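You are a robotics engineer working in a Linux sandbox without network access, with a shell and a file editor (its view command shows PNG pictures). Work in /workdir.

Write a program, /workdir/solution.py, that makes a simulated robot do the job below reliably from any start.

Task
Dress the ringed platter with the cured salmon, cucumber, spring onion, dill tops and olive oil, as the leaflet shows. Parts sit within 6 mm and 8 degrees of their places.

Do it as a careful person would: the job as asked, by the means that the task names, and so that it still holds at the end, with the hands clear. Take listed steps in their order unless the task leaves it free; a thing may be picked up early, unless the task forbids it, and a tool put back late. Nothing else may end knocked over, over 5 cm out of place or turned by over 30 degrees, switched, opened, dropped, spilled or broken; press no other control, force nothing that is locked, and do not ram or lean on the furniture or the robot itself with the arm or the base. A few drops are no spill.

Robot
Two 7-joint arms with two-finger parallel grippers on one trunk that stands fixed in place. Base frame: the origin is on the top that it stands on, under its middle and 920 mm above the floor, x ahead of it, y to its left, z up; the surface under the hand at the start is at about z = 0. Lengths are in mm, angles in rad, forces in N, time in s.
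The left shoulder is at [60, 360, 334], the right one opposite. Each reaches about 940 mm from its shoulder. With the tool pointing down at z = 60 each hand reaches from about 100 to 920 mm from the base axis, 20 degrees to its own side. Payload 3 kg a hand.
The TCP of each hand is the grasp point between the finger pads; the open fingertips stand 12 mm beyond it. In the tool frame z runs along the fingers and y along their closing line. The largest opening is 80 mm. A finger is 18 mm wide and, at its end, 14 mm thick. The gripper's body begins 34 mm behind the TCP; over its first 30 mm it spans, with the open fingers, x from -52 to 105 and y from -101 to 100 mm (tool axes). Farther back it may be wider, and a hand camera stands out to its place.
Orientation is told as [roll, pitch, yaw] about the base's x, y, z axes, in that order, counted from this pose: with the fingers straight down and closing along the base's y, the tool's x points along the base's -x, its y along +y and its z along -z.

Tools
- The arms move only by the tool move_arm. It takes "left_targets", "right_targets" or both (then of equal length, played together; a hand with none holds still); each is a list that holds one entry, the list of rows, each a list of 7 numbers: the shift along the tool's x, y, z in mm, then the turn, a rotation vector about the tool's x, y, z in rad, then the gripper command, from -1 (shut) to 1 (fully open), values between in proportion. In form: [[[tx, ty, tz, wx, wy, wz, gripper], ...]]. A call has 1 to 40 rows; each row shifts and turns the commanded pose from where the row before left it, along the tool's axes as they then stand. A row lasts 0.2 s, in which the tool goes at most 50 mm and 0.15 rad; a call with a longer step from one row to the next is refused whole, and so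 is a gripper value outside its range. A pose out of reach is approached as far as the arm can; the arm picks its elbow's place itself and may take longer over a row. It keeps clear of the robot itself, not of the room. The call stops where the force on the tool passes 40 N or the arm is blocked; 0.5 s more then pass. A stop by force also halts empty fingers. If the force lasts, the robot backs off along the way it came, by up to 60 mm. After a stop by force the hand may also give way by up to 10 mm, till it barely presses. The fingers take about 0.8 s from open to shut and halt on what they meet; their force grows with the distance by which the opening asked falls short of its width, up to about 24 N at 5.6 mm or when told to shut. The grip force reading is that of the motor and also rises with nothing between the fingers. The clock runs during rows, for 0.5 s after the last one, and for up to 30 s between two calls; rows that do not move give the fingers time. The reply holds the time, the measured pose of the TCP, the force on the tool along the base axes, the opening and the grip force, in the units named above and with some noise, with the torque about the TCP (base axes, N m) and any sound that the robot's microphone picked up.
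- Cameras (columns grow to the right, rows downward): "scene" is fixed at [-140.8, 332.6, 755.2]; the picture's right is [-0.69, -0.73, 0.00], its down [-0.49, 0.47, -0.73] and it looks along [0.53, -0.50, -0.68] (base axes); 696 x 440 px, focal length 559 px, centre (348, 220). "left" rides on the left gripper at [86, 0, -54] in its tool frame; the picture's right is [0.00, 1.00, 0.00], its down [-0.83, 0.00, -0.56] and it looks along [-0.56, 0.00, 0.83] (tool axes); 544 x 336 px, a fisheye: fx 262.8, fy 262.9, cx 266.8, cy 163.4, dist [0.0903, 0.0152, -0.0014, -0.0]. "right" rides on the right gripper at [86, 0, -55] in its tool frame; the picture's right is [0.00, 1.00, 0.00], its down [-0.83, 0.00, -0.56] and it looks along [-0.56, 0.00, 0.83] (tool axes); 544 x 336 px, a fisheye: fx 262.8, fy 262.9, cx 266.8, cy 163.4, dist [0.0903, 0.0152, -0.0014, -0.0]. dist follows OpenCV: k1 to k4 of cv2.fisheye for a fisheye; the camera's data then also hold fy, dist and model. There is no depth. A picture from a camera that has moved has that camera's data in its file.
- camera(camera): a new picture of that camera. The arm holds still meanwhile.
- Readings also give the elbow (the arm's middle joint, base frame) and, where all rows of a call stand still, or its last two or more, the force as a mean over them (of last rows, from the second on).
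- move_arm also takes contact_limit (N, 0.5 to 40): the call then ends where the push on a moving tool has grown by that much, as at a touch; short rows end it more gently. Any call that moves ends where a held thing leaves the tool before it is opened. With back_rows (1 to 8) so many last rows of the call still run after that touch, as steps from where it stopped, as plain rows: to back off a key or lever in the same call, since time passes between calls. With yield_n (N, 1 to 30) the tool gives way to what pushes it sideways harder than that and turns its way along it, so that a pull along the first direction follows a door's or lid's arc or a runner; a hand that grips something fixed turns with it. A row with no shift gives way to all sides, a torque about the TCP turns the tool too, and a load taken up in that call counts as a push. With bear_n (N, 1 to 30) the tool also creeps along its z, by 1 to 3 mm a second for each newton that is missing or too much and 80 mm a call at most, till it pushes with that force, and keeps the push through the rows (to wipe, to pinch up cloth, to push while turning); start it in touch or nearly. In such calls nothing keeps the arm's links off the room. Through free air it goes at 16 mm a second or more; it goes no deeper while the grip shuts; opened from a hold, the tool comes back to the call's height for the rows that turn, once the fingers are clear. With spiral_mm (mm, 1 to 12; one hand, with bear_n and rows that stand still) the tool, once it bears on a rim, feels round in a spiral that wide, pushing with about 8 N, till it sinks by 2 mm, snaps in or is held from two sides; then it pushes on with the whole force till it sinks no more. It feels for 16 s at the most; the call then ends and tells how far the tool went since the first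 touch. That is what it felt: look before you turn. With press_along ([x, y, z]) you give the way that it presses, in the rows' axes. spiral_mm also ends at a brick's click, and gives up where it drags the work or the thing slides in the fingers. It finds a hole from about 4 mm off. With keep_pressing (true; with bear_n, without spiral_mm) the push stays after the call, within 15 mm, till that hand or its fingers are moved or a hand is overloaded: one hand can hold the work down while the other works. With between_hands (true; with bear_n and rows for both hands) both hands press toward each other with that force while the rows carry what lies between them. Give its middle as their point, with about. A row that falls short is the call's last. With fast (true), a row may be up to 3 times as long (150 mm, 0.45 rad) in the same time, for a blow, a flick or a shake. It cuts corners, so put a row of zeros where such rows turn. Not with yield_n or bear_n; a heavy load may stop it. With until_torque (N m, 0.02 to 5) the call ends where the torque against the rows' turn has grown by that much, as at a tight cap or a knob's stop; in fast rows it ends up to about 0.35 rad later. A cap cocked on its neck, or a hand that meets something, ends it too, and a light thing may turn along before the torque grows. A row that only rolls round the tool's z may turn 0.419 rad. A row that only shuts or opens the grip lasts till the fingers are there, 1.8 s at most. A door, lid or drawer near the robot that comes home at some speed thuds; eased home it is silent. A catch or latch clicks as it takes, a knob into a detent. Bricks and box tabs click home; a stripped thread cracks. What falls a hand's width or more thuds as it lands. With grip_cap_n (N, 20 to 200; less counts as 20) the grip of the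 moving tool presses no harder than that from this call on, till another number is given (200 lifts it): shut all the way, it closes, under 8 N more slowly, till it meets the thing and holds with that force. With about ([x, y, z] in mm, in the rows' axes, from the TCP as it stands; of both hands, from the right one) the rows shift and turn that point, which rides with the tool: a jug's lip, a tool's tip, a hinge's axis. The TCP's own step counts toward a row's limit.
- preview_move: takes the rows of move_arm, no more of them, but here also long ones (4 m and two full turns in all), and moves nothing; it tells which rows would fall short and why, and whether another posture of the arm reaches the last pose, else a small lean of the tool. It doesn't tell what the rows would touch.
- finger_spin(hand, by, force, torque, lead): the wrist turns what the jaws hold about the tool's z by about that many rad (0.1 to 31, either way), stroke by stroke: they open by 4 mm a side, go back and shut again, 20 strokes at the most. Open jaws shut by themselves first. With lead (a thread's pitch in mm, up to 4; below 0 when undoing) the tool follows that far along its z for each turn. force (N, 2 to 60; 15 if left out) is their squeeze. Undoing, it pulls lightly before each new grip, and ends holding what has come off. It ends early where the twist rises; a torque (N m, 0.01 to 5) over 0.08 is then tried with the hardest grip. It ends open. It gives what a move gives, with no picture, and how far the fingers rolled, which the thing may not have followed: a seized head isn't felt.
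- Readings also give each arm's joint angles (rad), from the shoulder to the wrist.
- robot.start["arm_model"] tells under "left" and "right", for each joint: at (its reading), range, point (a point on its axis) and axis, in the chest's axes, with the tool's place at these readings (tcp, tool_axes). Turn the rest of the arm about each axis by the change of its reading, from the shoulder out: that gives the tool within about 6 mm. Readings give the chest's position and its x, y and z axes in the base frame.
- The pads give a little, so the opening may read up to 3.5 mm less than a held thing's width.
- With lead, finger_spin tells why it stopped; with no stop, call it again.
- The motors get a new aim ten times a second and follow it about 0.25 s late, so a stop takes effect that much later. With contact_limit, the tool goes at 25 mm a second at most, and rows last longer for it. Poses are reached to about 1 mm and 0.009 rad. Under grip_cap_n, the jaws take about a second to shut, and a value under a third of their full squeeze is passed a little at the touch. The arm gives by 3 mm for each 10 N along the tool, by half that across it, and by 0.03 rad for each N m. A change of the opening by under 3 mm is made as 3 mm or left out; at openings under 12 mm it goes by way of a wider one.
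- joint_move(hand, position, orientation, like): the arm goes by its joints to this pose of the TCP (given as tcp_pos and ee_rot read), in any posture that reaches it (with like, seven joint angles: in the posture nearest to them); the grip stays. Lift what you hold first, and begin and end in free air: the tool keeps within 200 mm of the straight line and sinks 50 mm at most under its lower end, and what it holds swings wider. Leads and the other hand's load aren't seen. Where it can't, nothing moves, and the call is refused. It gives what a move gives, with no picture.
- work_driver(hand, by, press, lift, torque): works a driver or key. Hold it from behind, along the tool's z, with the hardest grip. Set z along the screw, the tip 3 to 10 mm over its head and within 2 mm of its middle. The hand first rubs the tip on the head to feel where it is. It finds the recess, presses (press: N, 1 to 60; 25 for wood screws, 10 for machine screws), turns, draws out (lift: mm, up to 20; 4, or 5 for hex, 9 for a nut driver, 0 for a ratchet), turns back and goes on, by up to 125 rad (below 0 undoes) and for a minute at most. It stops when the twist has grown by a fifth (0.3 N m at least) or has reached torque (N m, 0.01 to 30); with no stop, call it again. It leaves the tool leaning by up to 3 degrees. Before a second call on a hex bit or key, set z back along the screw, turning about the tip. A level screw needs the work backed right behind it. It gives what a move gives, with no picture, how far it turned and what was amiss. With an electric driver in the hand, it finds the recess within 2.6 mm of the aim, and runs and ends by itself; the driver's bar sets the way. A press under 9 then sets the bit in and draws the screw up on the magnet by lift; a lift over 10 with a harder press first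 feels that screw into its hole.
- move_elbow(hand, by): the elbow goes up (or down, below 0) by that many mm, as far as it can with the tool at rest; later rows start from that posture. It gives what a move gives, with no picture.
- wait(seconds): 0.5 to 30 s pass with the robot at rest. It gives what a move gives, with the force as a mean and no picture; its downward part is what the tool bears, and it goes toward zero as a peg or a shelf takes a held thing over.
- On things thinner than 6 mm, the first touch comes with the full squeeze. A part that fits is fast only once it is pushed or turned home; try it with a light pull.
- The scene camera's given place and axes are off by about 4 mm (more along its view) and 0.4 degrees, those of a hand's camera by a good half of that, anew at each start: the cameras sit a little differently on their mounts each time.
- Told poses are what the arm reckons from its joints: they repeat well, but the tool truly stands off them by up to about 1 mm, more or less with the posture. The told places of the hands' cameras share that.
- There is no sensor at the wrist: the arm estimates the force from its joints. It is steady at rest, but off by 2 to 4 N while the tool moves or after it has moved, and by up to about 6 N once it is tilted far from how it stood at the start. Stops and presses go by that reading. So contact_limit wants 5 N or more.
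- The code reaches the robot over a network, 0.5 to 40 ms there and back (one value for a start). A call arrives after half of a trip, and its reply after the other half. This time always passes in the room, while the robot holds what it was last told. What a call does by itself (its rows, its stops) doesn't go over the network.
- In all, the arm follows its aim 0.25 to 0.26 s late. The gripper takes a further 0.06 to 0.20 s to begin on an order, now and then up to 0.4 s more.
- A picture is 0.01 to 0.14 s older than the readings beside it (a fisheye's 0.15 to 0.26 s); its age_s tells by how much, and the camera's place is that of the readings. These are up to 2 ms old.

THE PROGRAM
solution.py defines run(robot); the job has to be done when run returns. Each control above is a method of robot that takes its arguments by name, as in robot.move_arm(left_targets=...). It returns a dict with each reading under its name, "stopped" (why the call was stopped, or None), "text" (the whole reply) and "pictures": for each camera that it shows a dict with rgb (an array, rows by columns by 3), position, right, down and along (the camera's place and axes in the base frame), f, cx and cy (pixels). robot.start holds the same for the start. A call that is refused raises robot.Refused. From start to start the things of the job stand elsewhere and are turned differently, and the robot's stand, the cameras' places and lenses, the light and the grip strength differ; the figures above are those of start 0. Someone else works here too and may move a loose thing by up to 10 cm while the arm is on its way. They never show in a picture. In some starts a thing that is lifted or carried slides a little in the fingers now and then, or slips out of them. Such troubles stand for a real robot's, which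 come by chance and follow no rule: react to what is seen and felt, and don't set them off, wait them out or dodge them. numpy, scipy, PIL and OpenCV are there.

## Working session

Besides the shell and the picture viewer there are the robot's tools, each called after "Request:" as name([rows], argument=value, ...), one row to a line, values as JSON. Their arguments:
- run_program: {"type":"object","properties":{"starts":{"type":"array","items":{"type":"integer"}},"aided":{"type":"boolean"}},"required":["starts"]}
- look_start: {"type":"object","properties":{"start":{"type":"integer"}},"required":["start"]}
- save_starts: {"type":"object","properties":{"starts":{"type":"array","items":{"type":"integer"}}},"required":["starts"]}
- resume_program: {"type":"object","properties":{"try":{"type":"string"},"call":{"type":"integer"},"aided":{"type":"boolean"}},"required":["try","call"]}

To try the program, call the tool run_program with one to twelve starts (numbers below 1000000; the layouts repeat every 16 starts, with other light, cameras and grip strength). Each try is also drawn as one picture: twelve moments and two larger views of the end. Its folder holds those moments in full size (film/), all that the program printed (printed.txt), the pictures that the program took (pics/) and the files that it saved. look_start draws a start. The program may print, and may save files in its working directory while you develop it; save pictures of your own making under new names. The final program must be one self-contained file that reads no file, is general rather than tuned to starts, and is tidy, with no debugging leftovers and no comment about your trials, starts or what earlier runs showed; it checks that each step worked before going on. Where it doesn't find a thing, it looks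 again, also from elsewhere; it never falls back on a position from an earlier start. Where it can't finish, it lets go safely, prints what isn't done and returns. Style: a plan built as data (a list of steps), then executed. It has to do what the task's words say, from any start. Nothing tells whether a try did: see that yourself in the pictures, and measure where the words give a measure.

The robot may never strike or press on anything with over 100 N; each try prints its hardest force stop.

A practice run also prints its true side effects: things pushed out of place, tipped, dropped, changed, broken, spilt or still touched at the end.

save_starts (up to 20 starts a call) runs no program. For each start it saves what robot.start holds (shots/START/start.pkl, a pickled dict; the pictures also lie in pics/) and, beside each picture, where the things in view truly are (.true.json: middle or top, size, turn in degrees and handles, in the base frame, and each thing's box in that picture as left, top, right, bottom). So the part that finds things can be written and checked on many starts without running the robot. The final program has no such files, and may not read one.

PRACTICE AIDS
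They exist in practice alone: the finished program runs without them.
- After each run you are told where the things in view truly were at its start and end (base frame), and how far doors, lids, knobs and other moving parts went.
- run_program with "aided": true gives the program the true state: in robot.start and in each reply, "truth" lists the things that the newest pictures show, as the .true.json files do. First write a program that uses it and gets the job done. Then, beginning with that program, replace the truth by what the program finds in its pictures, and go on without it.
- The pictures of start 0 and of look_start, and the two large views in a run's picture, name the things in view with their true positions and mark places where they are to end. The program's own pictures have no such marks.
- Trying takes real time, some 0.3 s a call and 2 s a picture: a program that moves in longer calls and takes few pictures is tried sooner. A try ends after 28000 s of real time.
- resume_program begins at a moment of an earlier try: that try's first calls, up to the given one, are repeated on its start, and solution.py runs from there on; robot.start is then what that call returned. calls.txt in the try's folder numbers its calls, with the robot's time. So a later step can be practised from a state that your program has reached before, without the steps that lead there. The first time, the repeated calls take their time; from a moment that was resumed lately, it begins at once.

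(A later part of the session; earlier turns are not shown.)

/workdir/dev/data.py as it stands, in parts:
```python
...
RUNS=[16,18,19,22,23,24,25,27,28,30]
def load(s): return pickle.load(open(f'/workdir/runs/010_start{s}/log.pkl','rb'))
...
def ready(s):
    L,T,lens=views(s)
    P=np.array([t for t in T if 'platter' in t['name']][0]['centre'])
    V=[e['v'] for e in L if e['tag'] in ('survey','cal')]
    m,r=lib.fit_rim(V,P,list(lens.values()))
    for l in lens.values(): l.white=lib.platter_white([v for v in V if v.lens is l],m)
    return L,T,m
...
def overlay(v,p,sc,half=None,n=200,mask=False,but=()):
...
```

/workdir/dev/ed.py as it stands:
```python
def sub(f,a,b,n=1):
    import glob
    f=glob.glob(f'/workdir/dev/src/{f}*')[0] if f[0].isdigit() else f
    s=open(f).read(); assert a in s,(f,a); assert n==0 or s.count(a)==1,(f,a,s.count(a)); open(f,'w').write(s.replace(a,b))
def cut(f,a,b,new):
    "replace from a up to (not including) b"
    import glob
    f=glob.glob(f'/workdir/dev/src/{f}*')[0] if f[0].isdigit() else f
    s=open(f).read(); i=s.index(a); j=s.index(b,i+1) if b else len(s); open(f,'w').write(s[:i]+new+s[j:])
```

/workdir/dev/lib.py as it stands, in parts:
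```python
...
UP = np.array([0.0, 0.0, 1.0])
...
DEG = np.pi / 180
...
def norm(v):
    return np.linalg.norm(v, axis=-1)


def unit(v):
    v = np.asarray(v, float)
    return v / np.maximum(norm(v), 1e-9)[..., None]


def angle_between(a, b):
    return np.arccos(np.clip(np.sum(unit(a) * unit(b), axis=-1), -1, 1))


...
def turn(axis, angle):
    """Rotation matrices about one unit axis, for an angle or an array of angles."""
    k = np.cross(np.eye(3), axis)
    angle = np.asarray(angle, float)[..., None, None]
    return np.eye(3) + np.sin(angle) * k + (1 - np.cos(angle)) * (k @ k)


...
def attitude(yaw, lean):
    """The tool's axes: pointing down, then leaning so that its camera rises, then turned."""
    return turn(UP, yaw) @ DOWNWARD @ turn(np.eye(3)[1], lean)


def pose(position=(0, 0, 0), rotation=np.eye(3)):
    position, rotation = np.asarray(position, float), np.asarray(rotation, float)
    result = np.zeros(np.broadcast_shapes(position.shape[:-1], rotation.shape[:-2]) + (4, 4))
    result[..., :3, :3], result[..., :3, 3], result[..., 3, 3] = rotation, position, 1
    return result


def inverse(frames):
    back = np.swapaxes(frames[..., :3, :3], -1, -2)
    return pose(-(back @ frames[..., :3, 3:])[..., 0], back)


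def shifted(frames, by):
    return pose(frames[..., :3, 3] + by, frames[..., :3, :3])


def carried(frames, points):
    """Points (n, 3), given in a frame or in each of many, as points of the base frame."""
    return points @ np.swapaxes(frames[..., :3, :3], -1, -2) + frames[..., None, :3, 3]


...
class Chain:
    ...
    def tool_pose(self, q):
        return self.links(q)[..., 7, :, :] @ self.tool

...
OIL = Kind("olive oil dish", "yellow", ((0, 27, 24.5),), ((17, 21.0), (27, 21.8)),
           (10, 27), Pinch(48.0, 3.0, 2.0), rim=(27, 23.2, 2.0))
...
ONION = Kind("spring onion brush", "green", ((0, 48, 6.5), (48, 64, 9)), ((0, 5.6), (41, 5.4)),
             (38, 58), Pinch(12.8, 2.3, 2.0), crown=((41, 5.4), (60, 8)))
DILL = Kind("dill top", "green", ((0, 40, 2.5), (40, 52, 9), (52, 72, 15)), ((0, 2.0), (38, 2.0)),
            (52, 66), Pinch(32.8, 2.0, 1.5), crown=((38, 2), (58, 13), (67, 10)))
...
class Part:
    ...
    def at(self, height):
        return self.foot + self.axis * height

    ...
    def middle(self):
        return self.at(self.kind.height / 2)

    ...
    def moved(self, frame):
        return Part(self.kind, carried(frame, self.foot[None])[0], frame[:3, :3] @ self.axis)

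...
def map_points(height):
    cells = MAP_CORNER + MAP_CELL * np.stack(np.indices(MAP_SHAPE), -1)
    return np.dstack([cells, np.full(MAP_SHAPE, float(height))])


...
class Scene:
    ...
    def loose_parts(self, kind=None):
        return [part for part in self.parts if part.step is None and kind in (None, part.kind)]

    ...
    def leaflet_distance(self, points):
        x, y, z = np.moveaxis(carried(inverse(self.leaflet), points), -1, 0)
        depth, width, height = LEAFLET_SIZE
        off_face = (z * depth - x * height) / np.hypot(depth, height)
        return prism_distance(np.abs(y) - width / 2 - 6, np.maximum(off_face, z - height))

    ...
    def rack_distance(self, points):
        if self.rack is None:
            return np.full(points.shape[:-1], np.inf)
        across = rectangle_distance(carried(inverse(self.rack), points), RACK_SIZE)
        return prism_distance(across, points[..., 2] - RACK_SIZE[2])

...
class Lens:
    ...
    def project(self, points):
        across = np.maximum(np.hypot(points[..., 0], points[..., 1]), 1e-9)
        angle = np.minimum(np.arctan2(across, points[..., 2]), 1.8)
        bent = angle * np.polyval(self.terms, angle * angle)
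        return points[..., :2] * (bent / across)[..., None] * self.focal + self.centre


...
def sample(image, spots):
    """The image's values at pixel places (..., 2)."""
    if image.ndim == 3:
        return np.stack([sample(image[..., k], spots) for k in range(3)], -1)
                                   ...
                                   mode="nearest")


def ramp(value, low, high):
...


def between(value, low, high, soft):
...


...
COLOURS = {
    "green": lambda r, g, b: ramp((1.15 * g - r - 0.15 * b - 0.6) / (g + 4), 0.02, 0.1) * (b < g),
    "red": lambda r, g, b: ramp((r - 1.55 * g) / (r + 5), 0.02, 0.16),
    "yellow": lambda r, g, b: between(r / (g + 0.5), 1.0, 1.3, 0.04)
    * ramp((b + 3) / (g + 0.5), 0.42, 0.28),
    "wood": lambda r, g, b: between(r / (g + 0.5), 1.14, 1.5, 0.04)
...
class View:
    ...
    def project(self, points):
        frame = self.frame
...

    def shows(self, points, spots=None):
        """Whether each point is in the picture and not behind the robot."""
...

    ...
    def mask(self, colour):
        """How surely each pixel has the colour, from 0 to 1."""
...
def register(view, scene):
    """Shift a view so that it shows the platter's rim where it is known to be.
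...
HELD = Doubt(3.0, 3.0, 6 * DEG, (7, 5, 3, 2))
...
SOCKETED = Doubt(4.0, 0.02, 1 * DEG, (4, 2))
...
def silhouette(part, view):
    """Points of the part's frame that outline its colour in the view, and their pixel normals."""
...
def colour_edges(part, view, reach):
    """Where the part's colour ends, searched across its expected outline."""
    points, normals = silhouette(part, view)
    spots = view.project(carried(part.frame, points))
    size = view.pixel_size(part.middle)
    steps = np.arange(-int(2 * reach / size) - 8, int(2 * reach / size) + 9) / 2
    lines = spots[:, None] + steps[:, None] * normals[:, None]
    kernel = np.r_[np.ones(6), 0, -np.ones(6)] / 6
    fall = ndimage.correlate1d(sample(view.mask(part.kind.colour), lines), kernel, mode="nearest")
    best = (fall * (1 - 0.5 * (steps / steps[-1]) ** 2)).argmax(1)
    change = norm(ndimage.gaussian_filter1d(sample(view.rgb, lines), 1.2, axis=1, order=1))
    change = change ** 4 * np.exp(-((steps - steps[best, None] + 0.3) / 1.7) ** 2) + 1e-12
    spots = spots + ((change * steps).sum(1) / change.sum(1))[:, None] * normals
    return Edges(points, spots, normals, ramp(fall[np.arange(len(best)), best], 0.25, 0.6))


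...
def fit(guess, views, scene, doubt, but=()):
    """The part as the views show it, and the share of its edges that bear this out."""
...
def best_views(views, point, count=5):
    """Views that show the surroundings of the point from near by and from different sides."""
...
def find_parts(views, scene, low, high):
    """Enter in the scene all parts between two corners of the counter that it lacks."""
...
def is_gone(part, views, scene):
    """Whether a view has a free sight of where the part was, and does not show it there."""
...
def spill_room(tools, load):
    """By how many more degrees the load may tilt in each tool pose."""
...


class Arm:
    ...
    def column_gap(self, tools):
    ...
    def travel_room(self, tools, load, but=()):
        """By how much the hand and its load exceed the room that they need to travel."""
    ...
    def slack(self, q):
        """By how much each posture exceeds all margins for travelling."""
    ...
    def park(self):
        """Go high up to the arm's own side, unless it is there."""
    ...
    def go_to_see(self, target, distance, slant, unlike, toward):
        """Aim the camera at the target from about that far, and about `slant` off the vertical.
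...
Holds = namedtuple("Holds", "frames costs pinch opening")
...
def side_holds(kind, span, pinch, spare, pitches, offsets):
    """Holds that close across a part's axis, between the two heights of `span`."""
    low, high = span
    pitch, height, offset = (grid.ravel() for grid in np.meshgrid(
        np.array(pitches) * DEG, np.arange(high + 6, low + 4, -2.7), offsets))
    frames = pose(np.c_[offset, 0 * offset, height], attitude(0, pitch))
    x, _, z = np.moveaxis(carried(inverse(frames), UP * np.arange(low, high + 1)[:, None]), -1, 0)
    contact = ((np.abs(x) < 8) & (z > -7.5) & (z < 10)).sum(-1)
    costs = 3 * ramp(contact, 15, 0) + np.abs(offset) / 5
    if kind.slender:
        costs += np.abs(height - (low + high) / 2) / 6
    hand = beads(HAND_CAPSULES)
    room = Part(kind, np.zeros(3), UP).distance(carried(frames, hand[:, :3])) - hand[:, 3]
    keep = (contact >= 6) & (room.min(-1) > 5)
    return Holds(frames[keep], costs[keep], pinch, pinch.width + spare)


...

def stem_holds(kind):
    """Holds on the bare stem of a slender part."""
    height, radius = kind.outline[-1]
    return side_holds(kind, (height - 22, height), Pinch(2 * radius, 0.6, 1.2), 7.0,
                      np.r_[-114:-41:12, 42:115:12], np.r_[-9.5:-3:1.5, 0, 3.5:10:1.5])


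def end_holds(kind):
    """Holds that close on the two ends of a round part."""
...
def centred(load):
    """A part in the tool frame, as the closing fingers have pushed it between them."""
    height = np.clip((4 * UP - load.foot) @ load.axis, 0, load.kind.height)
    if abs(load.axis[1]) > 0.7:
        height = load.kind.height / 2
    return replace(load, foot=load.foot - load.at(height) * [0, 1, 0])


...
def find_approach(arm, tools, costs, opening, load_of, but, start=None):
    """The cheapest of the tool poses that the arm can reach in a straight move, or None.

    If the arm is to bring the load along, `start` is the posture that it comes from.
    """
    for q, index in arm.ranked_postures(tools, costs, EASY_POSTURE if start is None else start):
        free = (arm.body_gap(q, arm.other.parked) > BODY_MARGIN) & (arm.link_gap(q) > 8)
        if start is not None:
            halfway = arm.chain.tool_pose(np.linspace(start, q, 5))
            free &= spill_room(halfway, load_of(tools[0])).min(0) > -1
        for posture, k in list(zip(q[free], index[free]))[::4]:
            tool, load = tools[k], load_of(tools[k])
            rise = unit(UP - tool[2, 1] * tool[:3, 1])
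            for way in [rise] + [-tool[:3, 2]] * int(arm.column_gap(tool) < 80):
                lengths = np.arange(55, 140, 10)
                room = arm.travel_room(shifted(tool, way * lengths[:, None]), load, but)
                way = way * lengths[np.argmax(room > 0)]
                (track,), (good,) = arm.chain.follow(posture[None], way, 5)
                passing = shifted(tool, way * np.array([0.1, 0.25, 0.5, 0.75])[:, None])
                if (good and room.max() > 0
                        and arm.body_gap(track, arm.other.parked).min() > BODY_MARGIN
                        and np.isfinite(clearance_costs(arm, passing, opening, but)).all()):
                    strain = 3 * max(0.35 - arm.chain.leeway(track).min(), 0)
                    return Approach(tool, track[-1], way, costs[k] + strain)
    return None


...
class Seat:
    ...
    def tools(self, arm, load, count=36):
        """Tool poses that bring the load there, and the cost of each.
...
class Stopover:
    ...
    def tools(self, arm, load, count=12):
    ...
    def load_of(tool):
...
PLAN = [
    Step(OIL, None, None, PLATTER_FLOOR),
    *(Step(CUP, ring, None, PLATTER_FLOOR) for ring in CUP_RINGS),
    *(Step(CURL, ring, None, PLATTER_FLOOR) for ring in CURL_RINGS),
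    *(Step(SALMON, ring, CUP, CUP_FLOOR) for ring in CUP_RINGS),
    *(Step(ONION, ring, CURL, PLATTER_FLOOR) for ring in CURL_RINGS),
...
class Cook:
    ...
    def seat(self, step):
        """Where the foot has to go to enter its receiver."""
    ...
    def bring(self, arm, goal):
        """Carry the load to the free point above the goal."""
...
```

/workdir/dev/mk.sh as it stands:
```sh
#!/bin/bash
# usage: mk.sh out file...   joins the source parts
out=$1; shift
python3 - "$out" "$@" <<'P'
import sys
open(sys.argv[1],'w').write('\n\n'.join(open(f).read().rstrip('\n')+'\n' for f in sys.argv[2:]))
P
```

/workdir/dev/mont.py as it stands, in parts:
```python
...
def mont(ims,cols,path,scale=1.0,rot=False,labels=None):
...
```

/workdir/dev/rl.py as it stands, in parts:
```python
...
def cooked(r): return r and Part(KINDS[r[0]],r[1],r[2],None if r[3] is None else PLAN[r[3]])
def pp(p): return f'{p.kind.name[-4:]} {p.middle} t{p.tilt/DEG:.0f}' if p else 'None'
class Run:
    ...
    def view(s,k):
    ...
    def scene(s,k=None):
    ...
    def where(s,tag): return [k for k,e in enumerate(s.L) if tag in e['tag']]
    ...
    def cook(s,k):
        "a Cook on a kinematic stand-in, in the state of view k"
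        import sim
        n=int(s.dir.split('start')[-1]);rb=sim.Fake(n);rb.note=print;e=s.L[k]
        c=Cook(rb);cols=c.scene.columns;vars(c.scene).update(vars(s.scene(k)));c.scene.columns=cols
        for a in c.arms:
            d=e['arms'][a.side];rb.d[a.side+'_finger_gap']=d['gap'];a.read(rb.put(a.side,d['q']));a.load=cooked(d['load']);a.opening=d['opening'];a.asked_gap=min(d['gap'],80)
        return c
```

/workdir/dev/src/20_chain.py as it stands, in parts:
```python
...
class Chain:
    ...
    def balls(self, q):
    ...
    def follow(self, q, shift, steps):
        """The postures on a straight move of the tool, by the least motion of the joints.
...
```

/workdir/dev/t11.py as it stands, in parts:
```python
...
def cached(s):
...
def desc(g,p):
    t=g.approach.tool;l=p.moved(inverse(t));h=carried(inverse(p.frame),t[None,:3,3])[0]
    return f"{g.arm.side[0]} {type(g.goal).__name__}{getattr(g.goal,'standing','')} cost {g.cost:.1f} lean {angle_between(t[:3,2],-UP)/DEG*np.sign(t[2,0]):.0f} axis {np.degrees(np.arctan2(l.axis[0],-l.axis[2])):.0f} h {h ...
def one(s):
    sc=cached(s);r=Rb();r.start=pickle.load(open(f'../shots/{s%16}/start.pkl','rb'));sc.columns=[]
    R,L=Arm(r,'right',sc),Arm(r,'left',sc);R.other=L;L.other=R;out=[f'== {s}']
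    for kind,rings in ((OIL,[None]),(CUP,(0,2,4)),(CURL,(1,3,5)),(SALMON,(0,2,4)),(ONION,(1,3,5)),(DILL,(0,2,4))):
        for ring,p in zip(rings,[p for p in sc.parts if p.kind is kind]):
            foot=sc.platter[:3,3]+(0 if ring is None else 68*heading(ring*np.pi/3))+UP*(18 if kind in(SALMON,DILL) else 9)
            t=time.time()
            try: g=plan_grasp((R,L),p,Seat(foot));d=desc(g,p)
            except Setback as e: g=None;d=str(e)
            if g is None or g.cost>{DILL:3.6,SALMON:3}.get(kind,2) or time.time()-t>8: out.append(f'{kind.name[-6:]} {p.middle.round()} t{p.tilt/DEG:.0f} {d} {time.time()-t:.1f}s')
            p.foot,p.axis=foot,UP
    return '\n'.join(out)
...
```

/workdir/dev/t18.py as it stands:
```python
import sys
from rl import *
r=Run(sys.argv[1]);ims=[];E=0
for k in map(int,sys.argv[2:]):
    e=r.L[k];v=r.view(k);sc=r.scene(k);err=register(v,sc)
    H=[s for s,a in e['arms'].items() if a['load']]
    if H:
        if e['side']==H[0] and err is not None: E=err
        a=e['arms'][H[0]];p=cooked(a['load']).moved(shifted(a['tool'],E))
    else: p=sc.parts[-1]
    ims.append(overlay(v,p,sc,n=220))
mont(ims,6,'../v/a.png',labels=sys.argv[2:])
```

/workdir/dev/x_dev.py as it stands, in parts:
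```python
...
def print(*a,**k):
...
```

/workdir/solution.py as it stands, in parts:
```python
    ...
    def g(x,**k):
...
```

```bash
sed -n '/^== 16/,$p' /tmp/bash_jobs.1000/a2ca08764c8d/stdout
```

```text
== 16
  stopover salmon roll [ 184.9 -335.    13.2] [-0.2  1.  -0. ] left 10.4 w31
  stopover dill top [ 501.5 -136.9    9.5] [1.  0.2 0.2] right 10.7 w32.8
326/60/80 298/60/100 298/60/50 298/60/100 298/60/80 355/60/100 298/60/80 298/60/100 625/42/180 269/60/51 298/60/110 298/60/70 298/60/110 240/60/140 867/59/43 240/60/130
3s12 3s9 2s11 2s10 3s9 3s10 2s9 4s9 33s22 9s14 3s11 3s10 3s9 8s17 28s7 3s12 way 213
== 18
  stopover dill top [502.8 -18.5   9.1] [0.1 1.  0.2] right 11.4 w32.8
  stopover dill top [ 505.1 -150.4    8.4] [ 0.1 -1.   0.2] right 10.7 w32.8
298/60/70 298/60/100 298/60/120 298/60/130 298/60/120 298/60/80 269/60/139 298/60/70 240/60/150 269/60/140 240/60/130 743/53/84
0s0 5s13 8s16 2s16 2s12 2s11 3s9 4s9 6s11 0s0 8s13 3s14 4s15 9s15 31s12 0s0 way 185
== 19
269/60/140 298/60/70 269/60/140 298/60/80 298/60/120 298/60/80 327/60/80 298/60/110 327/60/100 610/41/66 269/60/130 240/60/150 298/60/80 269/60/110 269/60/110 240/60/130
2s10 2s9 3s10 5s16 3s9 4s15 4s16 4s9 22s11 30s9 3s12 3s10 3s15 9s12 24s11 9s19 way 197
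== 22
the dill top on ring 1: no hand can take the dill top where it is
the dill top on ring 5: no hand can take the dill top where it is
326/60/90 326/60/70 327/60/80 269/60/71 326/60/80 298/60/80 298/60/100 240/60/78 298/60/70 298/60/50 298/60/100 355/60/80 298/60/100 240/60/120 954/62/42
7s11 3s12 4s11 10s12 3s9 3s9 3s9 13s11 8s9 3s9 3s9 5s10 3s10 6s12 27s6 7s7 way 177
== 23
the olive oil dish on the middle ring: no hand can take the olive oil dish where it is
  stopover salmon roll [ 425.4 -297.6   13.2] [1. 0. 0.] right 10.9 w27.5
  stopover dill top [435.2 158.5   9.7] [ 0.4 -0.9  0.2] right 8.5 w4.0
297/60/100 269/60/140 297/60/120 297/60/90 269/60/71 297/60/110 326/60/100 269/60/130 240/60/150 326/60/70 240/60/130 297/60/110
109s7 3s9 4s16 2s21 3s12 2s11 6s16 4s10 20s17 0s0 3s9 3s10 4s15 14s22 7s16 0s0 way 212
== 24
the dill top on ring 1: no hand can take the dill top where it is
  stopover dill top [513.4 -96.5   7.6] [ 0.7 -0.7  0.2] right 9.7 w32.8
the dill top on ring 5: no hand can take the dill top where it is
326/60/90 326/60/90 269/60/140 298/60/100 269/60/140 326/60/120 326/60/100 298/60/120 269/60/140 298/60/120 298/60/100 298/60/60 298/60/100 269/60/110 269/60/120
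8s13 3s9 2s9 4s11 3s9 3s12 3s12 5s9 4s9 10s11 5s9 4s10 3s9 32s21 10s11 7s9 way 200
== 25
  stopover salmon roll [ 276.3 -538.4   13.2] [ 0. -1. -0.] right 11.0 w27.5
  stopover dill top [463.4  67.2  21.4] [-0.8  0.5 -0.3] right 6.5 w32.8
297/60/70 240/60/150 297/60/110 297/60/80 355/60/100 297/60/80 297/60/100 297/60/60 297/60/70 269/60/130 297/60/110 297/60/110 240/60/120 269/60/110 298/60/91
0s0 3s14 3s9 2s11 3s9 2s9 2s9 4s9 4s11 11s15 3s9 7s12 2s9 26s16 29s12 5s12 way 206
== 27
  stopover salmon roll [ 349.2 -542.7   13.7] [ 0. -1. -0.] right 11.4 w27.5
  stopover dill top [440.4 -60.8  10.7] [0.6 0.7 0.2] right 7.2 w4.0
  stopover dill top [425.6  43.   10.7] [ 0.6 -0.7  0.2] right 9.2 w32.8
  stopover dill top [572.6  15.7   9.5] [0.7 0.7 0.2] left 14.2 w32.8
298/60/100 326/60/90 298/60/80 298/60/70 298/60/60 298/60/100 298/60/80 384/60/100 269/60/70 269/60/130 298/60/110 240/60/140 240/60/130 240/60/130
2s10 2s9 2s9 3s11 3s11 3s10 0s0 4s9 5s10 19s17 3s9 6s12 0s0 9s17 25s19 16s27 way 209
== 28
  stopover dill top [ 514.6 -126.1    8.6] [0.2 0.9 0.2] right 10.8 w32.8
298/60/120 298/60/110 269/60/140 298/60/100 298/60/120 326/60/80 269/60/140 298/60/90 269/60/119 298/60/110 298/60/70 240/60/150 240/60/150 269/60/110 783/55/54 603/42/37
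3s10 3s11 3s14 4s15 2s9 2s10 3s9 9s9 9s15 5s11 3s9 2s9 4s15 13s20 37s11 15s10 way 197
== 30
  stopover salmon roll [ 171.1 -334.7   15. ] [-0.  0.  1.] left 11.8 w27.5
  stopover dill top [537.7  41.4   9.8] [-0.2 -1.   0.2] right 10.7 w4.0
  stopover dill top [681.6  83.    9.3] [-0.7 -0.7  0.2] left 13.9 w4.0
  stopover dill top [510.  264.   18.6] [-0.9  0.5  0.2] right 6.8 w32.8
298/60/80 327/60/90 240/60/140 298/60/110 240/60/140 298/60/120 298/60/140 298/60/60 298/60/100 355/60/80 298/60/100 298/60/70 298/60/100 269/60/120 269/60/110 269/60/120
3s10 3s9 24s15 5s16 3s9 3s11 3s15 16s11 10s21 6s14 8s10 3s10 2s9 14s19 28s15 12s30 way 247
```

```bash
cd /workdir/dev; sed -i 's/g.holds.width/g.holds.pinch.width/' t11.py; cat > t19.py <<'E'
from t11 import *
import json,glob
for s in RUNS:
    sc=cached(s)
    print(s,'leaflet',sc.leaflet[:3,3],np.degrees(np.arctan2(sc.leaflet[1,0],sc.leaflet[0,0])).round(1))
    for p in sc.parts:
        l=p.moved(inverse(sc.leaflet))
        if sc.leaflet_distance(p.middle[None])[0]<70 or (s==23 and p.kind is OIL): print('   ',p.kind.name,p.middle,'in leaflet frame',l.middle,l.axis, 'rack',sc.rack_distance(p.middle[None]))
E
python3 t19.py; ls ../shots/6/pics ../shots/6
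```

```text
16 leaflet [ 573. -225.    0.] 0.0
    dill top [ 501.5 -136.9    9.5] in leaflet frame [-71.5  88.1   9.5] [1.  0.2 0.2] rack [27.9]
18 leaflet [564. -90.   0.] 1.0
    salmon roll [494.4 -93.8  15. ] in leaflet frame [-69.6  -2.6  15. ] [-0.  0.  1.] rack [153.2]
    dill top [502.8 -18.5   9.1] in leaflet frame [-60.   72.6   9.1] [0.1 1.  0.2] rack [78.1]
    dill top [ 505.1 -150.4    8.4] in leaflet frame [-59.9 -59.3   8.4] [ 0.1 -1.   0.2] rack [210.]
    dill top [621.3 188.2   9. ] in leaflet frame [ 62.1 277.2   9. ] [-1.  -0.   0.2] rack [123.]
19 leaflet [ 553.5 -114.     0. ] -2.0
    salmon roll [ 481.7 -318.5   15. ] in leaflet frame [ -64.6 -206.9   15. ] [0. 0. 1.] rack [308.5]
    dill top [588.9 166.9  11.9] in leaflet frame [ 25.6 282.   11.9] [-0.6  0.8  0.3] rack [71.9]
22 leaflet [ 565.5 -321.     0. ] -1.5
    spring onion brush [ 510.4 -175.    37. ] in leaflet frame [-58.9 144.5  37. ] [ 0. -0.  1.] rack [15.]
    dill top [ 524.8 -268.     9.9] in leaflet frame [-42.   51.9   9.9] [0.1 1.  0.2] rack [72.]
23 leaflet [ 552. -168.    0.] -0.5
    salmon roll [ 497.8 -376.4   15. ] in leaflet frame [ -52.3 -208.8   15. ] [0. 0. 1.] rack [369.]
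    salmon roll [ 503.  -219.6   15. ] in leaflet frame [-48.5 -52.   15. ] [-0.  0.  1.] rack [212.2]
    olive oil dish [ 414.5 -359.4   16.9] in leaflet frame [-135.9 -192.6   16.9] [ 0.3 -0.   1. ] rack [359.2]
    spring onion brush [498.7  11.6  37. ] in leaflet frame [-54.8 179.1  37. ] [0. 0. 1.] rack [15.]
    spring onion brush [502.8  75.3  37. ] in leaflet frame [-51.3 242.9  37. ] [-0.  0.  1.] rack [15.]
    dill top [598.3 101.6   9.2] in leaflet frame [ 44.  270.    9.2] [-0.9  0.3  0.2] rack [71.8]
24 leaflet [ 570. -189.    0.] 0.5
    cucumber curl [620.6  89.1  13.5] in leaflet frame [ 53.1 277.6  13.5] [-0. -0.  1.] rack [101.8]
    salmon roll [ 508.6 -307.8   15. ] in leaflet frame [ -62.4 -118.2   15. ] [0. 0. 1.] rack [270.8]
    dill top [ 501.9 -186.1    9.6] in leaflet frame [-68.1   3.5   9.6] [-0.  -1.   0.2] rack [149.]
    dill top [513.4 -96.5   7.6] in leaflet frame [-55.8  93.    7.6] [ 0.7 -0.7  0.2] rack [60.1]
25 leaflet [ 574.5 -246.     0. ] 0.5
    cucumber curl [ 516.  -185.3   13.5] in leaflet frame [-57.9  61.2  13.5] [ 0. -0.  1.] rack [76.3]
    salmon roll [ 509.1 -367.4   15. ] in leaflet frame [ -66.5 -120.9   15. ] [ 0. -0.  1.] rack [258.4]
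    dill top [594.2  12.6   9.5] in leaflet frame [ 22.  258.5   9.5] [-0.3  0.9  0.2] rack [77.2]
27 leaflet [ 576.  -241.5    0. ] 0.0
    olive oil dish [ 510.9 -228.4   13.5] in leaflet frame [-65.1  13.1  13.5] [ 0. -0.  1.] rack [119.4]
    dill top [572.6  15.7   9.5] in leaflet frame [ -3.4 257.2   9.5] [0.7 0.7 0.2] rack [55.6]
28 leaflet [ 570. -138.    0.] 0.5
    salmon roll [ 507.3 -299.3   15. ] in leaflet frame [ -64.1 -160.8   15. ] [0. 0. 1.] rack [325.9]
    dill top [ 514.6 -126.1    8.6] in leaflet frame [-55.3  12.4   8.6] [0.3 0.9 0.2] rack [156.]
30 leaflet [ 574.5 -199.5    0. ] 0.0
    olive oil dish [ 511.1 -130.7   13.5] in leaflet frame [-63.4  68.8  13.5] [0. 0. 1.] rack [69.7]
    dill top [681.6  83.    9.3] in leaflet frame [107.1 282.5   9.3] [-0.7 -0.7  0.2] rack [164.6]
    dill top [537.7  41.4   9.8] in leaflet frame [-36.8 240.9   9.8] [-0.2 -1.   0.2] rack [20.7]
../shots/6:
pics
start.pkl

../shots/6/pics:
000_left.json
000_left.png
000_left.true.json
000_right.json
000_right.png
000_right.true.json
000_scene.json
000_scene.png
000_scene.true.json
```

```bash
cd /workdir/dev; cat > /tmp/e.py <<'E'
from ed import *
sub('70','''def stem_holds(kind):''','''def head_holds(kind):
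    """Holds that close on a bushy head, also askew to the stem."""
    middle = pose(np.mean(kind.handle) * UP - UP)
    options = [(pitch * DEG, skew * DEG, short) for pitch in np.r_[-114:-41:12, 42:115:12]
               for skew in (0, -25, 25, -45, 45) for short in (0, 3, 6)]
    frames = [middle @ pose(rotation=attitude(0, pitch) @ turn(UP, skew)) @ pose(-short * UP)
              for pitch, skew, short in options]
    costs = [2 * skew ** 2 + short / 6 for _, skew, short in options]
    pinch = kind.pinch._replace(width=kind.pinch.width + 2)
    return Holds(np.array(frames), np.array(costs), pinch, pinch.width + 5)


def stem_holds(kind):''')
sub('70','if abs(load.axis[1]) > 0.7:','if abs(load.axis[1]) > 0.9:')
sub('70','''            halfway = arm.chain.tool_pose(np.linspace(start, q, 5))
            free &= spill_room(halfway, load_of(tools[0])).min(0) > -1
''','''            room = spill_room(arm.chain.tool_pose(np.linspace(start, q, 5)), load_of(tools[0]))
            free &= room.min(0) > np.minimum(room[0], 0) - 1
''')
sub('70','''    if kind.slender:
        options += [(any_side, False), (stem_holds(kind), False)]
''','''    if kind is DILL:
        options += [(head_holds(kind), False), (stem_holds(kind), False)]
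    elif kind is ONION:
        options += [(any_side, False), (end_holds(kind), False)]
''')
sub('t11.py',"            t=time.time()\n","            t=time.time()\n            if kind not in (DILL,OIL): p.foot,p.axis=foot,UP;continue\n")
sub('t11.py',"way {g.approach.way.round()}","skew {np.degrees(np.arcsin(l.axis[1])):.0f}")
E
PYTHONPATH=. python3 /tmp/e.py; ./mk.sh lib.py src/*.py; export OMP_NUM_THREADS=1; time python3 t11.py 2>&1 | cut -c1-220; grep -h -A12 oil ../shots/7/pics/*.true.json | tr -d ' \n' | cut -c1-300
```

```text
== 16
l dish [ 185. -453.   21.] t0 no hand can take the olive oil dish where it is 3.7s
ll top [573.  73.  10.] t77 no hand can take the dill top where it is 1.8s
ll top [ 494. -327.   10.] t77 no hand can take the dill top where it is 2.0s
ll top [ 501. -137.    9.] t79 no hand can take the dill top where it is 1.5s
== 18
ll top [503. -18.   9.] t78 no hand can take the dill top where it is 1.5s
ll top [ 505. -150.    8.] t78 no hand can take the dill top where it is 1.1s
ll top [621. 188.   9.] t77 no hand can take the dill top where it is 1.3s
== 19
l dish [ 359. -316.   21.] t0 no hand can take the olive oil dish where it is 6.5s
ll top [360.  97.   9.] t78 no hand can take the dill top where it is 1.3s
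ll top [589. 167.  12.] t74 no hand can take the dill top where it is 2.4s
ll top [357.  29.   9.] t79 no hand can take the dill top where it is 1.3s
== 22
l dish [ 467. -497.   13.] t0 no hand can take the olive oil dish where it is 5.3s
ll top [432. -49.   9.] t79 no hand can take the dill top where it is 1.4s
ll top [ 425. -143.   10.] t78 no hand can take the dill top where it is 1.8s
ll top [ 525. -268.   10.] t78 no hand can take the dill top where it is 1.8s
== 23
l dish [ 414. -359.   17.] t17 no hand can take the olive oil dish where it is 5.7s
ll top [510. 170.  41.] t0 no hand can take the dill top where it is 3.3s
ll top [435. 158.  10.] t78 no hand can take the dill top where it is 1.7s
ll top [598. 102.   9.] t78 no hand can take the dill top where it is 1.4s
== 24
l dish [ 314. -445.   21.] t0 no hand can take the olive oil dish where it is 6.4s
ll top [391.  89.  12.] t73 no hand can take the dill top where it is 2.4s
ll top [ 502. -186.   10.] t78 no hand can take the dill top where it is 1.8s
ll top [513. -96.   8.] t79 no hand can take the dill top where it is 0.9s
== 25
ll top [597. 102.   9.] t78 no hand can take the dill top where it is 1.3s
ll top [594.  13.   9.] t78 no hand can take the dill top where it is 1.5s
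ll top [463.  67.  21.] t110 no hand can take the dill top where it is 2.9s
== 27
l dish [ 511. -228.   13.] t0 no hand can take the olive oil dish where it is 5.2s
ll top [573.  16.   9.] t77 no hand can take the dill top where it is 1.6s
ll top [426.  43.  11.] t78 no hand can take the dill top where it is 2.0s
ll top [440. -61.  11.] t78 no hand can take the dill top where it is 2.1s
== 28
l dish [ 347. -289.   21.] t0 no hand can take the olive oil dish where it is 6.4s
ll top [384. 149.   7.] t78 no hand can take the dill top where it is 0.7s
ll top [518. 171.  10.] t78 no hand can take the dill top where it is 1.5s
ll top [ 515. -126.    9.] t77 no hand can take the dill top where it is 1.4s
== 30
l dish [ 511. -131.   13.] t0 no hand can take the olive oil dish where it is 6.0s
ll top [453. 134.   9.] t76 no hand can take the dill top where it is 1.7s
ll top [682.  83.   9.] t77 no hand can take the dill top where it is 1.6s
ll top [538.  41.  10.] t78 no hand can take the dill top where it is 1.6s
real	0m53.232s
user	1m34.619s
sys	0m0.141s
```

```bash
cd /workdir/dev; sed -i 's/sc.columns=\[\]/sc.columns=[];sc.unknown=0/' t11.py; export OMP_NUM_THREADS=1; time python3 t11.py 2>&1 | cut -c1-220
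```

```text
== 16
ll top [ 494. -327.   10.] t77 r Seat cost 5.7 lean 24 axis -54 h 59 off 4 w 32.8 skew -0 0.6s
ll top [ 501. -137.    9.] t79 r StopoverFalse cost 6.0 lean 1 axis -77 h 59 off 3 w 34.8 skew 24 1.1s
== 18
ll top [503. -18.   9.] t78 r StopoverFalse cost 7.2 lean -0 axis -73 h 59 off 3 w 34.8 skew 44 1.2s
ll top [ 505. -150.    8.] t78 r StopoverFalse cost 7.3 lean 0 axis -73 h 59 off 3 w 34.8 skew -44 1.1s
ll top [621. 188.   9.] t77 r StopoverFalse cost 7.8 lean 25 axis -51 h 62 off 5 w 34.8 skew 20 1.3s
== 19
== 22
ll top [432. -49.   9.] t79 r Seat cost 3.7 lean 25 axis -54 h 61 off 4 w 32.8 skew 0 0.5s
ll top [ 525. -268.   10.] t78 r StopoverFalse cost 8.2 lean 19 axis 90 h 58 off 6 w 34.8 skew -45 1.3s
== 23
ll top [435. 158.  10.] t78 r StopoverFalse cost 5.5 lean 0 axis 78 h 59 off 3 w 34.8 skew 0 1.1s
== 24
ll top [ 502. -186.   10.] t78 r StopoverFalse cost 7.2 lean 5 axis 77 h 59 off 6 w 34.8 skew 24 1.4s
ll top [513. -96.   8.] t79 r StopoverFalse cost 6.8 lean 1 axis -77 h 59 off 6 w 34.8 skew -24 0.8s
== 25
ll top [463.  67.  21.] t110 r StopoverFalse cost 6.4 lean 8 axis -102 h 57 off 6 w 34.8 skew 0 1.0s
== 27
ll top [573.  16.   9.] t77 r StopoverFalse cost 7.4 lean 14 axis -64 h 60 off 5 w 34.8 skew -23 2.1s
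ll top [426.  43.  11.] t78 r StopoverFalse cost 5.7 lean 0 axis 77 h 58 off 0 w 34.8 skew 24 1.1s
ll top [440. -61.  11.] t78 r StopoverFalse cost 6.6 lean -0 axis -73 h 58 off 0 w 34.8 skew 44 1.4s
== 28
ll top [384. 149.   7.] t78 r Seat cost 4.0 lean 36 axis -42 h 61 off 4 w 32.8 skew -0 0.5s
ll top [ 515. -126.    9.] t77 r StopoverFalse cost 7.7 lean -16 axis -90 h 58 off 6 w 34.8 skew 25 1.1s
== 30
ll top [682.  83.   9.] t77 l StopoverFalse cost 7.8 lean -20 axis -90 h 58 off 6 w 34.8 skew -45 1.3s
ll top [538.  41.  10.] t78 r StopoverFalse cost 10.7 lean 25 axis 102 h 28 off 9 w 4.0 skew 0 1.9s
real	0m20.524s
user	0m35.759s
sys	0m0.948s
```

```bash
cd /workdir/dev; cat > t20.py <<'E'
from rl import *
import time
r=Run('018_start13');c=r.cook(198);step=PLAN[15]
arm=[a for a in c.arms if a.load][0];w=arm.other
d=c.bring(arm,c.seat(step));print(arm.side,arm.q,d.tool[:3,:].round(2),d.way)
point=c.seat(step).foot+40*UP
print('elbow',arm.chain.balls(arm.q)[arm.chain.owner==4][0],'wrist',arm.chain.balls(arm.q)[arm.chain.owner==6][0])
arm.claimed=arm.chain.follow(arm.q[None],-d.way,2)[0][0]
print('parked slack',w.slack(w.q[None]))
f=w.travel_to_any
def g(tools,costs):
    print(len(tools),(w.travel_room(tools,None)>4).sum(),(w.column_gap(tools)>33).sum())
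    return f(tools,costs)
w.travel_to_any=g
for sl in (60,45,30):
    try: w.go_to_see(point,240,sl*DEG,(),[unit((w.chain.shoulder-point)*[1,1,0])]);print(sl,(w.tool@w.mount)[:3,3]-point);w.park()
    except Setback as e: print(sl,e)
E
OMP_NUM_THREADS=1 python3 t20.py
```

```text
Traceback (most recent call last):
  File "/workdir/dev/t20.py", line 5, in <module>
    d=c.bring(arm,c.seat(step));print(arm.side,arm.q,d.tool[:3,:].round(2),d.way)
  File "/workdir/dev/lib.py", line 2021, in bring
    arm.check_grip()
    ~~~~~~~~~~~~~~^^
  File "/workdir/dev/lib.py", line 1431, in check_grip
    raise Setback("it has slipped out of the fingers")
lib.Setback: it has slipped out of the fingers
```

```bash
cd /workdir/dev; sed -i "s/^        c=Cook(rb);/        Arm.has_grip=lambda s:True;c=Cook(rb);/" rl.py; OMP_NUM_THREADS=1 python3 t20.py
```

```text
left [ 1.1  1.   0.   1.   0.   2.  -3.1] [[   0.3   -0.9   -0.4  315.7]
 [  -0.6   -0.5    0.6 -182.3]
 [  -0.7    0.    -0.7   79.5]] [ 0.2  0.1 55. ]
elbow [200.   80.7 430.9] wrist [ 369.2 -261.1  338.2]
parked slack [[ 27.9 232.8 136.3 180. ]]
1008 955 832
60 no clear way for the right arm
1170 1137 1003
45 [ -60.7 -344.7  218.7]
1674 1641 1483
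30 no clear way for the right arm
```

```bash
cd /workdir/dev; grep -E "oil|dish" ../runs/018_start13/dev.txt | grep -v sweep | cut -c1-130 | head -20; cat > t21.py <<'E'
from rl import *
ims=[];lab=[]
for n in (13,1,3,10):
    r=Run(f'018_start{n}')
    for k in r.where('take'):
        if r.L[k]['step']==0:
            v=r.view(k);sc=r.scene(k);p=sc.loose_parts(OIL)[0];print(n,k,is_gone(p,[v],sc),angle_between(v.eye-p.middle,UP)/DEG)
            ims+=[overlay(v,p,sc,n=160),overlay(v,p,sc,n=160,mask=True)];lab+=[f'{n} {k}','']
mont(ims,6,'../v/a.png',labels=lab)
E
python3 t21.py
```

```text
    98 v22 == the olive oil dish on the middle ring
   135 v25 inspect dish [ 365.2 -399.9   21.5] t0  n 16
   138 v26  fit take moved [ 0.4 -0.1 -0. ] 0 deg a0.48 dish [ 365.6 -400.    21.5] t0 
   138 v26   setback in take the olive oil dish is not where it was
   138 v26 PRINT the olive oil dish on the middle ring: the olive oil dish is not where it was
   147 v29 inspect dish [ 365.2 -400.    21.5] t0  n 16
   152 v30  fit take moved [ 0.4 -0.1 -0. ] 0 deg a0.44 dish [ 365.6 -400.1   21.5] t0 
   152 v30   setback in take the olive oil dish is not where it was
   152 v30 PRINT the olive oil dish on the middle ring: the olive oil dish is not where it was
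   162 v33 inspect dish [ 365.  -400.1   21.5] t0  n 16
   166 v34  fit take moved [ 0.5  0.1 -0. ] 0 deg a0.46 dish [ 365.5 -399.9   21.5] t0 
   186 v36  fit measure_load moved [ 1.   2.  -1.6] 0 deg a0.52 dish [ 350.9 -118.3   75.8] t0 | err [ 1.9  1.7 -2.2] T1 [-0.1 -0.
   191 v38  fit measure_load moved [-0.9 -1.   1.1] 0 deg a0.58 dish [ 349.3 -120.5   34.2] t0 | err [ 0.3  0.5 -0.8] T0 [-0.  -0.
   203 v40  fit verify moved [-0.9 -0.9 -0. ] 0 deg a0.61 dish [ 349.7 -120.7   22.5] t0 | err [-0.3  0.3 -0.5] T0 [ 0.  -0.3 -0.3
13 25 True 31.82355070993826
13 29 True 31.958231904455115
13 33 False 31.898022533913203
1 25 False 30.48602989220328
3 25 False 31.644894360608927
10 25 False 40.04987358788452
```

View /workdir/v/a.png

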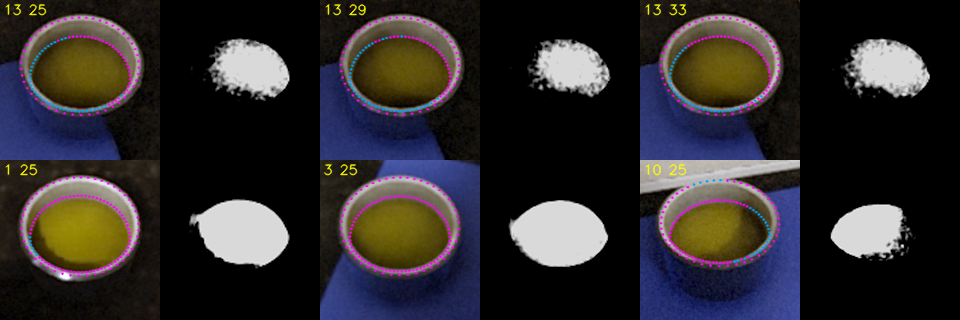

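```bash
cd /workdir/dev; cat > t21.py <<'E'
from rl import *
import data,t11
def stats(tag,V,p,sc):
    C=[];B=[];W=[]
    for v in V:
        sm=cv2.GaussianBlur(v.rgb.astype(np.float32),(0,0),.8)*100/v.lens.white
        pts,_=silhouette(p,v)
        if not len(pts): continue
        m=np.zeros(sm.shape[:2],np.uint8);cv2.fillConvexPoly(m,cv2.convexHull(v.project(carried(p.frame,pts)).astype(np.int32)),1)
        C.append(sm[(cv2.erode(m,np.ones((5,5)))>0)&(v.clear_depth>1000)])
        c=map_points(0)[sc.bare>40];c=c[v.shows(c)&(norm(c-v.eye)<400)];B.append(sample(sm,v.project(c)))
    C=np.vstack(C);B=np.vstack(B);C=C[np.argsort(C[:,1])];n=len(C)
    print(tag,*[np.median(C[int(a*n):int(b*n)],0) for a,b in((0,.1),(.1,.3),(.3,.5),(.6,1))],'ctr',np.median(B,0),*['%.2f/%.2f'%(f(*C.T).mean(),f(*B.T).mean()) for f in F])
F=[COLOURS['yellow'],lambda r,g,b:between((r-1.5)/(g+.5),.96,1.27,.04)*ramp((b+1)/(g+.5),.46,.32)]
for n in (13,1,3,10):
    r=Run(f'018_start{n}');sc=r.scene(25);stats(n,[r.view(k) for k in (22,23,24,25)],sc.loose_parts(OIL)[0],sc)
for s in data.RUNS:
    sc=t11.cached(s);L,T,m=data.ready(s)
    for p in sc.loose_parts(OIL): stats(s,best_views([e['v'] for e in L],p.middle),p,sc)
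E
python3 t21.py
```

```text
13 [11.5  7.8  1. ] [17.8 12.7  1.7] [24.9 18.8  2.1] [34.1 27.1  2.4] ctr [10.   8.2  5.5] 0.57/0.00 0.90/0.00
1 [12.6  8.5  0.6] [37.4 30.3  1.3] [49.6 41.3  1.3] [58.5 50.1  1.1] ctr [6.4 4.5 3.1] 0.84/0.00 0.94/0.00
3 [13.   9.8  1.2] [18.8 14.6  1.7] [23.6 18.6  1.9] [33.9 28.2  2.4] ctr [11.1  9.6  6.4] 0.77/0.00 0.96/0.00
10 [10.7  7.   1. ] [18.1 13.   1.8] [29.9 23.3  2.2] [43.4 35.7  2.5] ctr [23.5 21.9 19.8] 0.66/0.00 0.87/0.00
16 [11.7  8.3  1. ] [25.8 20.4  2.6] [40.2 33.7  3.3] [50.4 43.2  2.9] ctr [23.  21.1 18.3] 0.81/0.00 0.96/0.01
19 [16.  12.   1.9] [35. 29.  3.] [51.7 44.3  3.9] [67.3 59.7  3. ] ctr [11.2 10.6  8. ] 0.86/0.00 0.96/0.00
22 [20.2 14.8  1.4] [42.7 34.9  2.5] [59.4 50.7  3.9] [73.6 64.1  2.2] ctr [11.8  9.9  6.4] 0.88/0.00 0.97/0.00
23 [3.4 3.  2.5] [6.4 5.3 3.9] [12.8 10.4  3.8] [33.3 28.3  4.7] ctr [18.1 16.3 12.8] 0.27/0.00 0.39/0.00
24 [17.6 13.5  2.1] [25.4 20.1  2.3] [38.4 32.6  3.3] [48.  41.1  3.1] ctr [8.3 7.  4.6] 0.82/0.00 0.94/0.00
27 [19.6 14.6  1.1] [26.3 20.6  1.5] [32.1 26.   1.6] [52.1 44.3  2.4] ctr [11.3  9.6  6.1] 0.89/0.00 0.98/0.00
28 [16.8 12.6  1.4] [31.9 25.8  2.2] [46.4 39.   2.9] [60.3 52.   3.2] ctr [10.5  9.7  6. ] 0.86/0.00 0.97/0.00
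30 [18.5 13.5  1. ] [37.  30.9  2. ] [52.8 45.1  2.5] [65.8 57.9  2.1] ctr [12.8 11.7  8.6] 0.89/0.00 0.97/0.00
```

```bash
cd /workdir/dev; cat > /tmp/e.py <<'E'
from ed import *
sub('40','''between(r / (g + 0.5), 1.0, 1.3, 0.04)
    * ramp((b + 3) / (g + 0.5), 0.42, 0.28),''','''between((r - 1.5) / (g + 0.5), 0.96, 1.27, 0.04)
    * ramp((b + 1) / (g + 0.5), 0.44, 0.3),''')
E
PYTHONPATH=. python3 /tmp/e.py; ./mk.sh lib.py src/*.py; cat > t21.py <<'E'
from rl import *
import data,t11
sc=t11.cached(23);L,T,m=data.ready(23);V=[e['v'] for e in L]
p=sc.loose_parts(OIL)[0];sc.parts.remove(p);B=best_views(V,p.middle)
ims=[overlay(v,p,sc,n=160,half=50) for v in B]
find_parts(V,sc,p.middle[:2]-100,p.middle[:2]+100);q=sc.parts[-1];print(pp(p),pp(q),q.agreement)
ims+=[overlay(v,q,sc,n=160,half=50) for v in B]
mont(ims,5,'../v/a.png')
E
python3 t21.py
```

```text
dish [ 414.5 -359.4   16.9] t17  top [598.3 101.6   9.2] t78 0.9687185721119147
```

View /workdir/v/a.png

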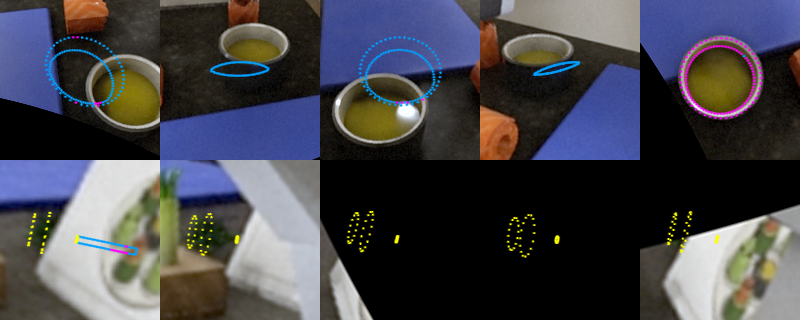

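```bash
cd /workdir/dev; sed -i 's/n=220/n=190/' t18.py; python3 t18.py 018_start13 144 145 146 147 148 149 154 155 156 157 158 159 164 165 166 167 168 169
```

```text
(no output)
```

View /workdir/v/a.png

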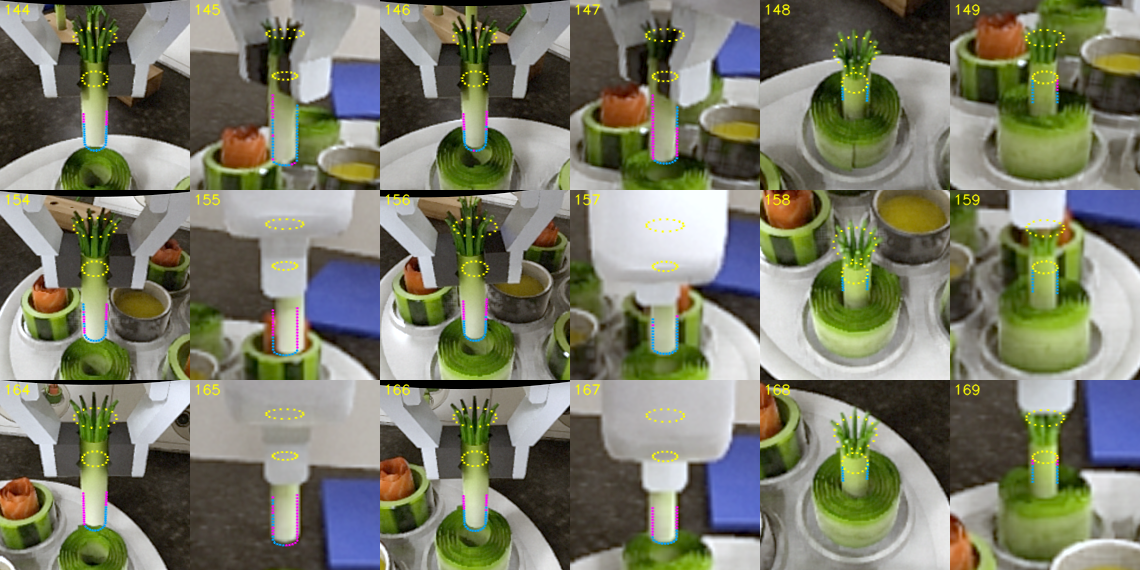

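```bash
cd /workdir/dev; cat > /tmp/e.py <<'E'
from ed import *
sub('52','''    fall = ndimage.correlate1d(sample(view.mask(part.kind.colour), lines), kernel, mode="nearest")
''','''
    def filtered(values, weights):
        return ndimage.correlate1d(values, weights, axis=1, mode="nearest")

    colours = sample(view.rgb, lines)
    if part.kind is ONION:  # its stalk fades from green to white
        contrast = norm(filtered(np.sqrt(colours / view.lens.white), kernel))
        fall = filtered(sample(view.mask("stalk"), lines), kernel.clip(0)) * np.tanh(4 * contrast)
    else:
        fall = filtered(sample(view.mask(part.kind.colour), lines), kernel)
''')
sub('52','gaussian_filter1d(sample(view.rgb, lines), 1.2','gaussian_filter1d(colours, 1.2')
sub('40','''    "red": ''','''    "stalk": lambda r, g, b: ramp(g / (r + 0.5), 0.9, 0.96) * between(b / (g + 0.5), 0.2, 0.95, 0.05),
    "red": ''')
E
PYTHONPATH=. python3 /tmp/e.py; ./mk.sh lib.py src/*.py; cat > t21.py <<'E'
from rl import *
r=Run('018_start13')
for k in (144,146,148,154,156,158,164,166,168):
    e=r.L[k];V=[r.view(k),r.view(k+1)];sc=r.scene(k);E=[register(v,sc) for v in V][0];a=e['arms'][e['side']]
    p=cooked(a['load']).moved(shifted(a['tool'],E)) if a['load'] else sc.parts[-1]
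    if k<147:
      for v in V: print('   ',*[(sample(v.rgb,v.project(p.at(h)[None]))[0]*100/v.lens.white).round() for h in (3,10,18,26)])
    o=[]
    for d in ([0,0,0],[3,2,0],[-2,3,3]):
        q,ag=fit(replace(p,foot=p.foot+d),V,sc,HELD if a['load'] else SOCKETED,[p]);o.append(f'{q.foot-p.foot} t{q.tilt/DEG:.0f} a{ag:.2f}')
    q,ag=fit(replace(p,foot=p.foot+[18,9,0]),V,sc,HELD if a['load'] else SOCKETED,[p])
    print(k,*o,'off %.2f'%ag)
E
python3 t21.py
```

```text
    [89. 94. 74.] [89. 92. 71.] [86. 92. 64.] [81. 88. 51.]
    [78. 80. 63.] [80. 81. 63.] [69. 73. 49.] [53. 57. 28.]
144 [0.5 1.1 1. ] t1 a0.83 [0.4 1.  1.1] t2 a0.83 [0.5 0.9 1.3] t2 a0.84 off 0.16
    [72. 76. 57.] [77. 81. 62.] [77. 83. 57.] [71. 77. 44.]
    [66. 68. 51.] [70. 72. 54.] [63. 67. 43.] [47. 51. 23.]
146 [0.7 1.  1.3] t0 a0.88 [0.6 0.8 1.3] t1 a0.87 [0.7 0.8 1.5] t2 a0.87 off 0.36
148 [1.  0.1 0. ] t0 a0.86 [1.1 0.3 0. ] t0 a0.86 [0.9 0.6 3. ] t0 a0.85 off 0.38
154 [-2.5 -0.9  1.3] t0 a0.83 [-2.7 -1.   1.3] t2 a0.82 [-2.6 -1.1  1.6] t2 a0.82 off 0.20
156 [0.8 0.5 0.2] t2 a0.89 [0.6 0.4 0.3] t2 a0.88 [0.7 0.4 0.5] t3 a0.89 off 0.32
158 [ 1.2 -0.3 -0. ] t0 a0.88 [ 1.3 -0.2 -0. ] t0 a0.88 [ 1.2 -0.2  3. ] t0 a0.89 off 0.24
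164 [-0.   0.2  2.3] t1 a0.82 [-0.3  0.1  2.3] t1 a0.81 [0.  0.1 2.7] t2 a0.81 off 0.27
166 [ 1.2 -0.4  0.8] t2 a0.91 [ 1.  -0.4  0.8] t2 a0.90 [ 1.2 -0.5  1.1] t3 a0.90 off 0.39
168 [0.3 0.2 0. ] t0 a0.95 [0.4 0.3 0. ] t0 a0.95 [0.2 0.2 3. ] t0 a0.95 off 0.41
```

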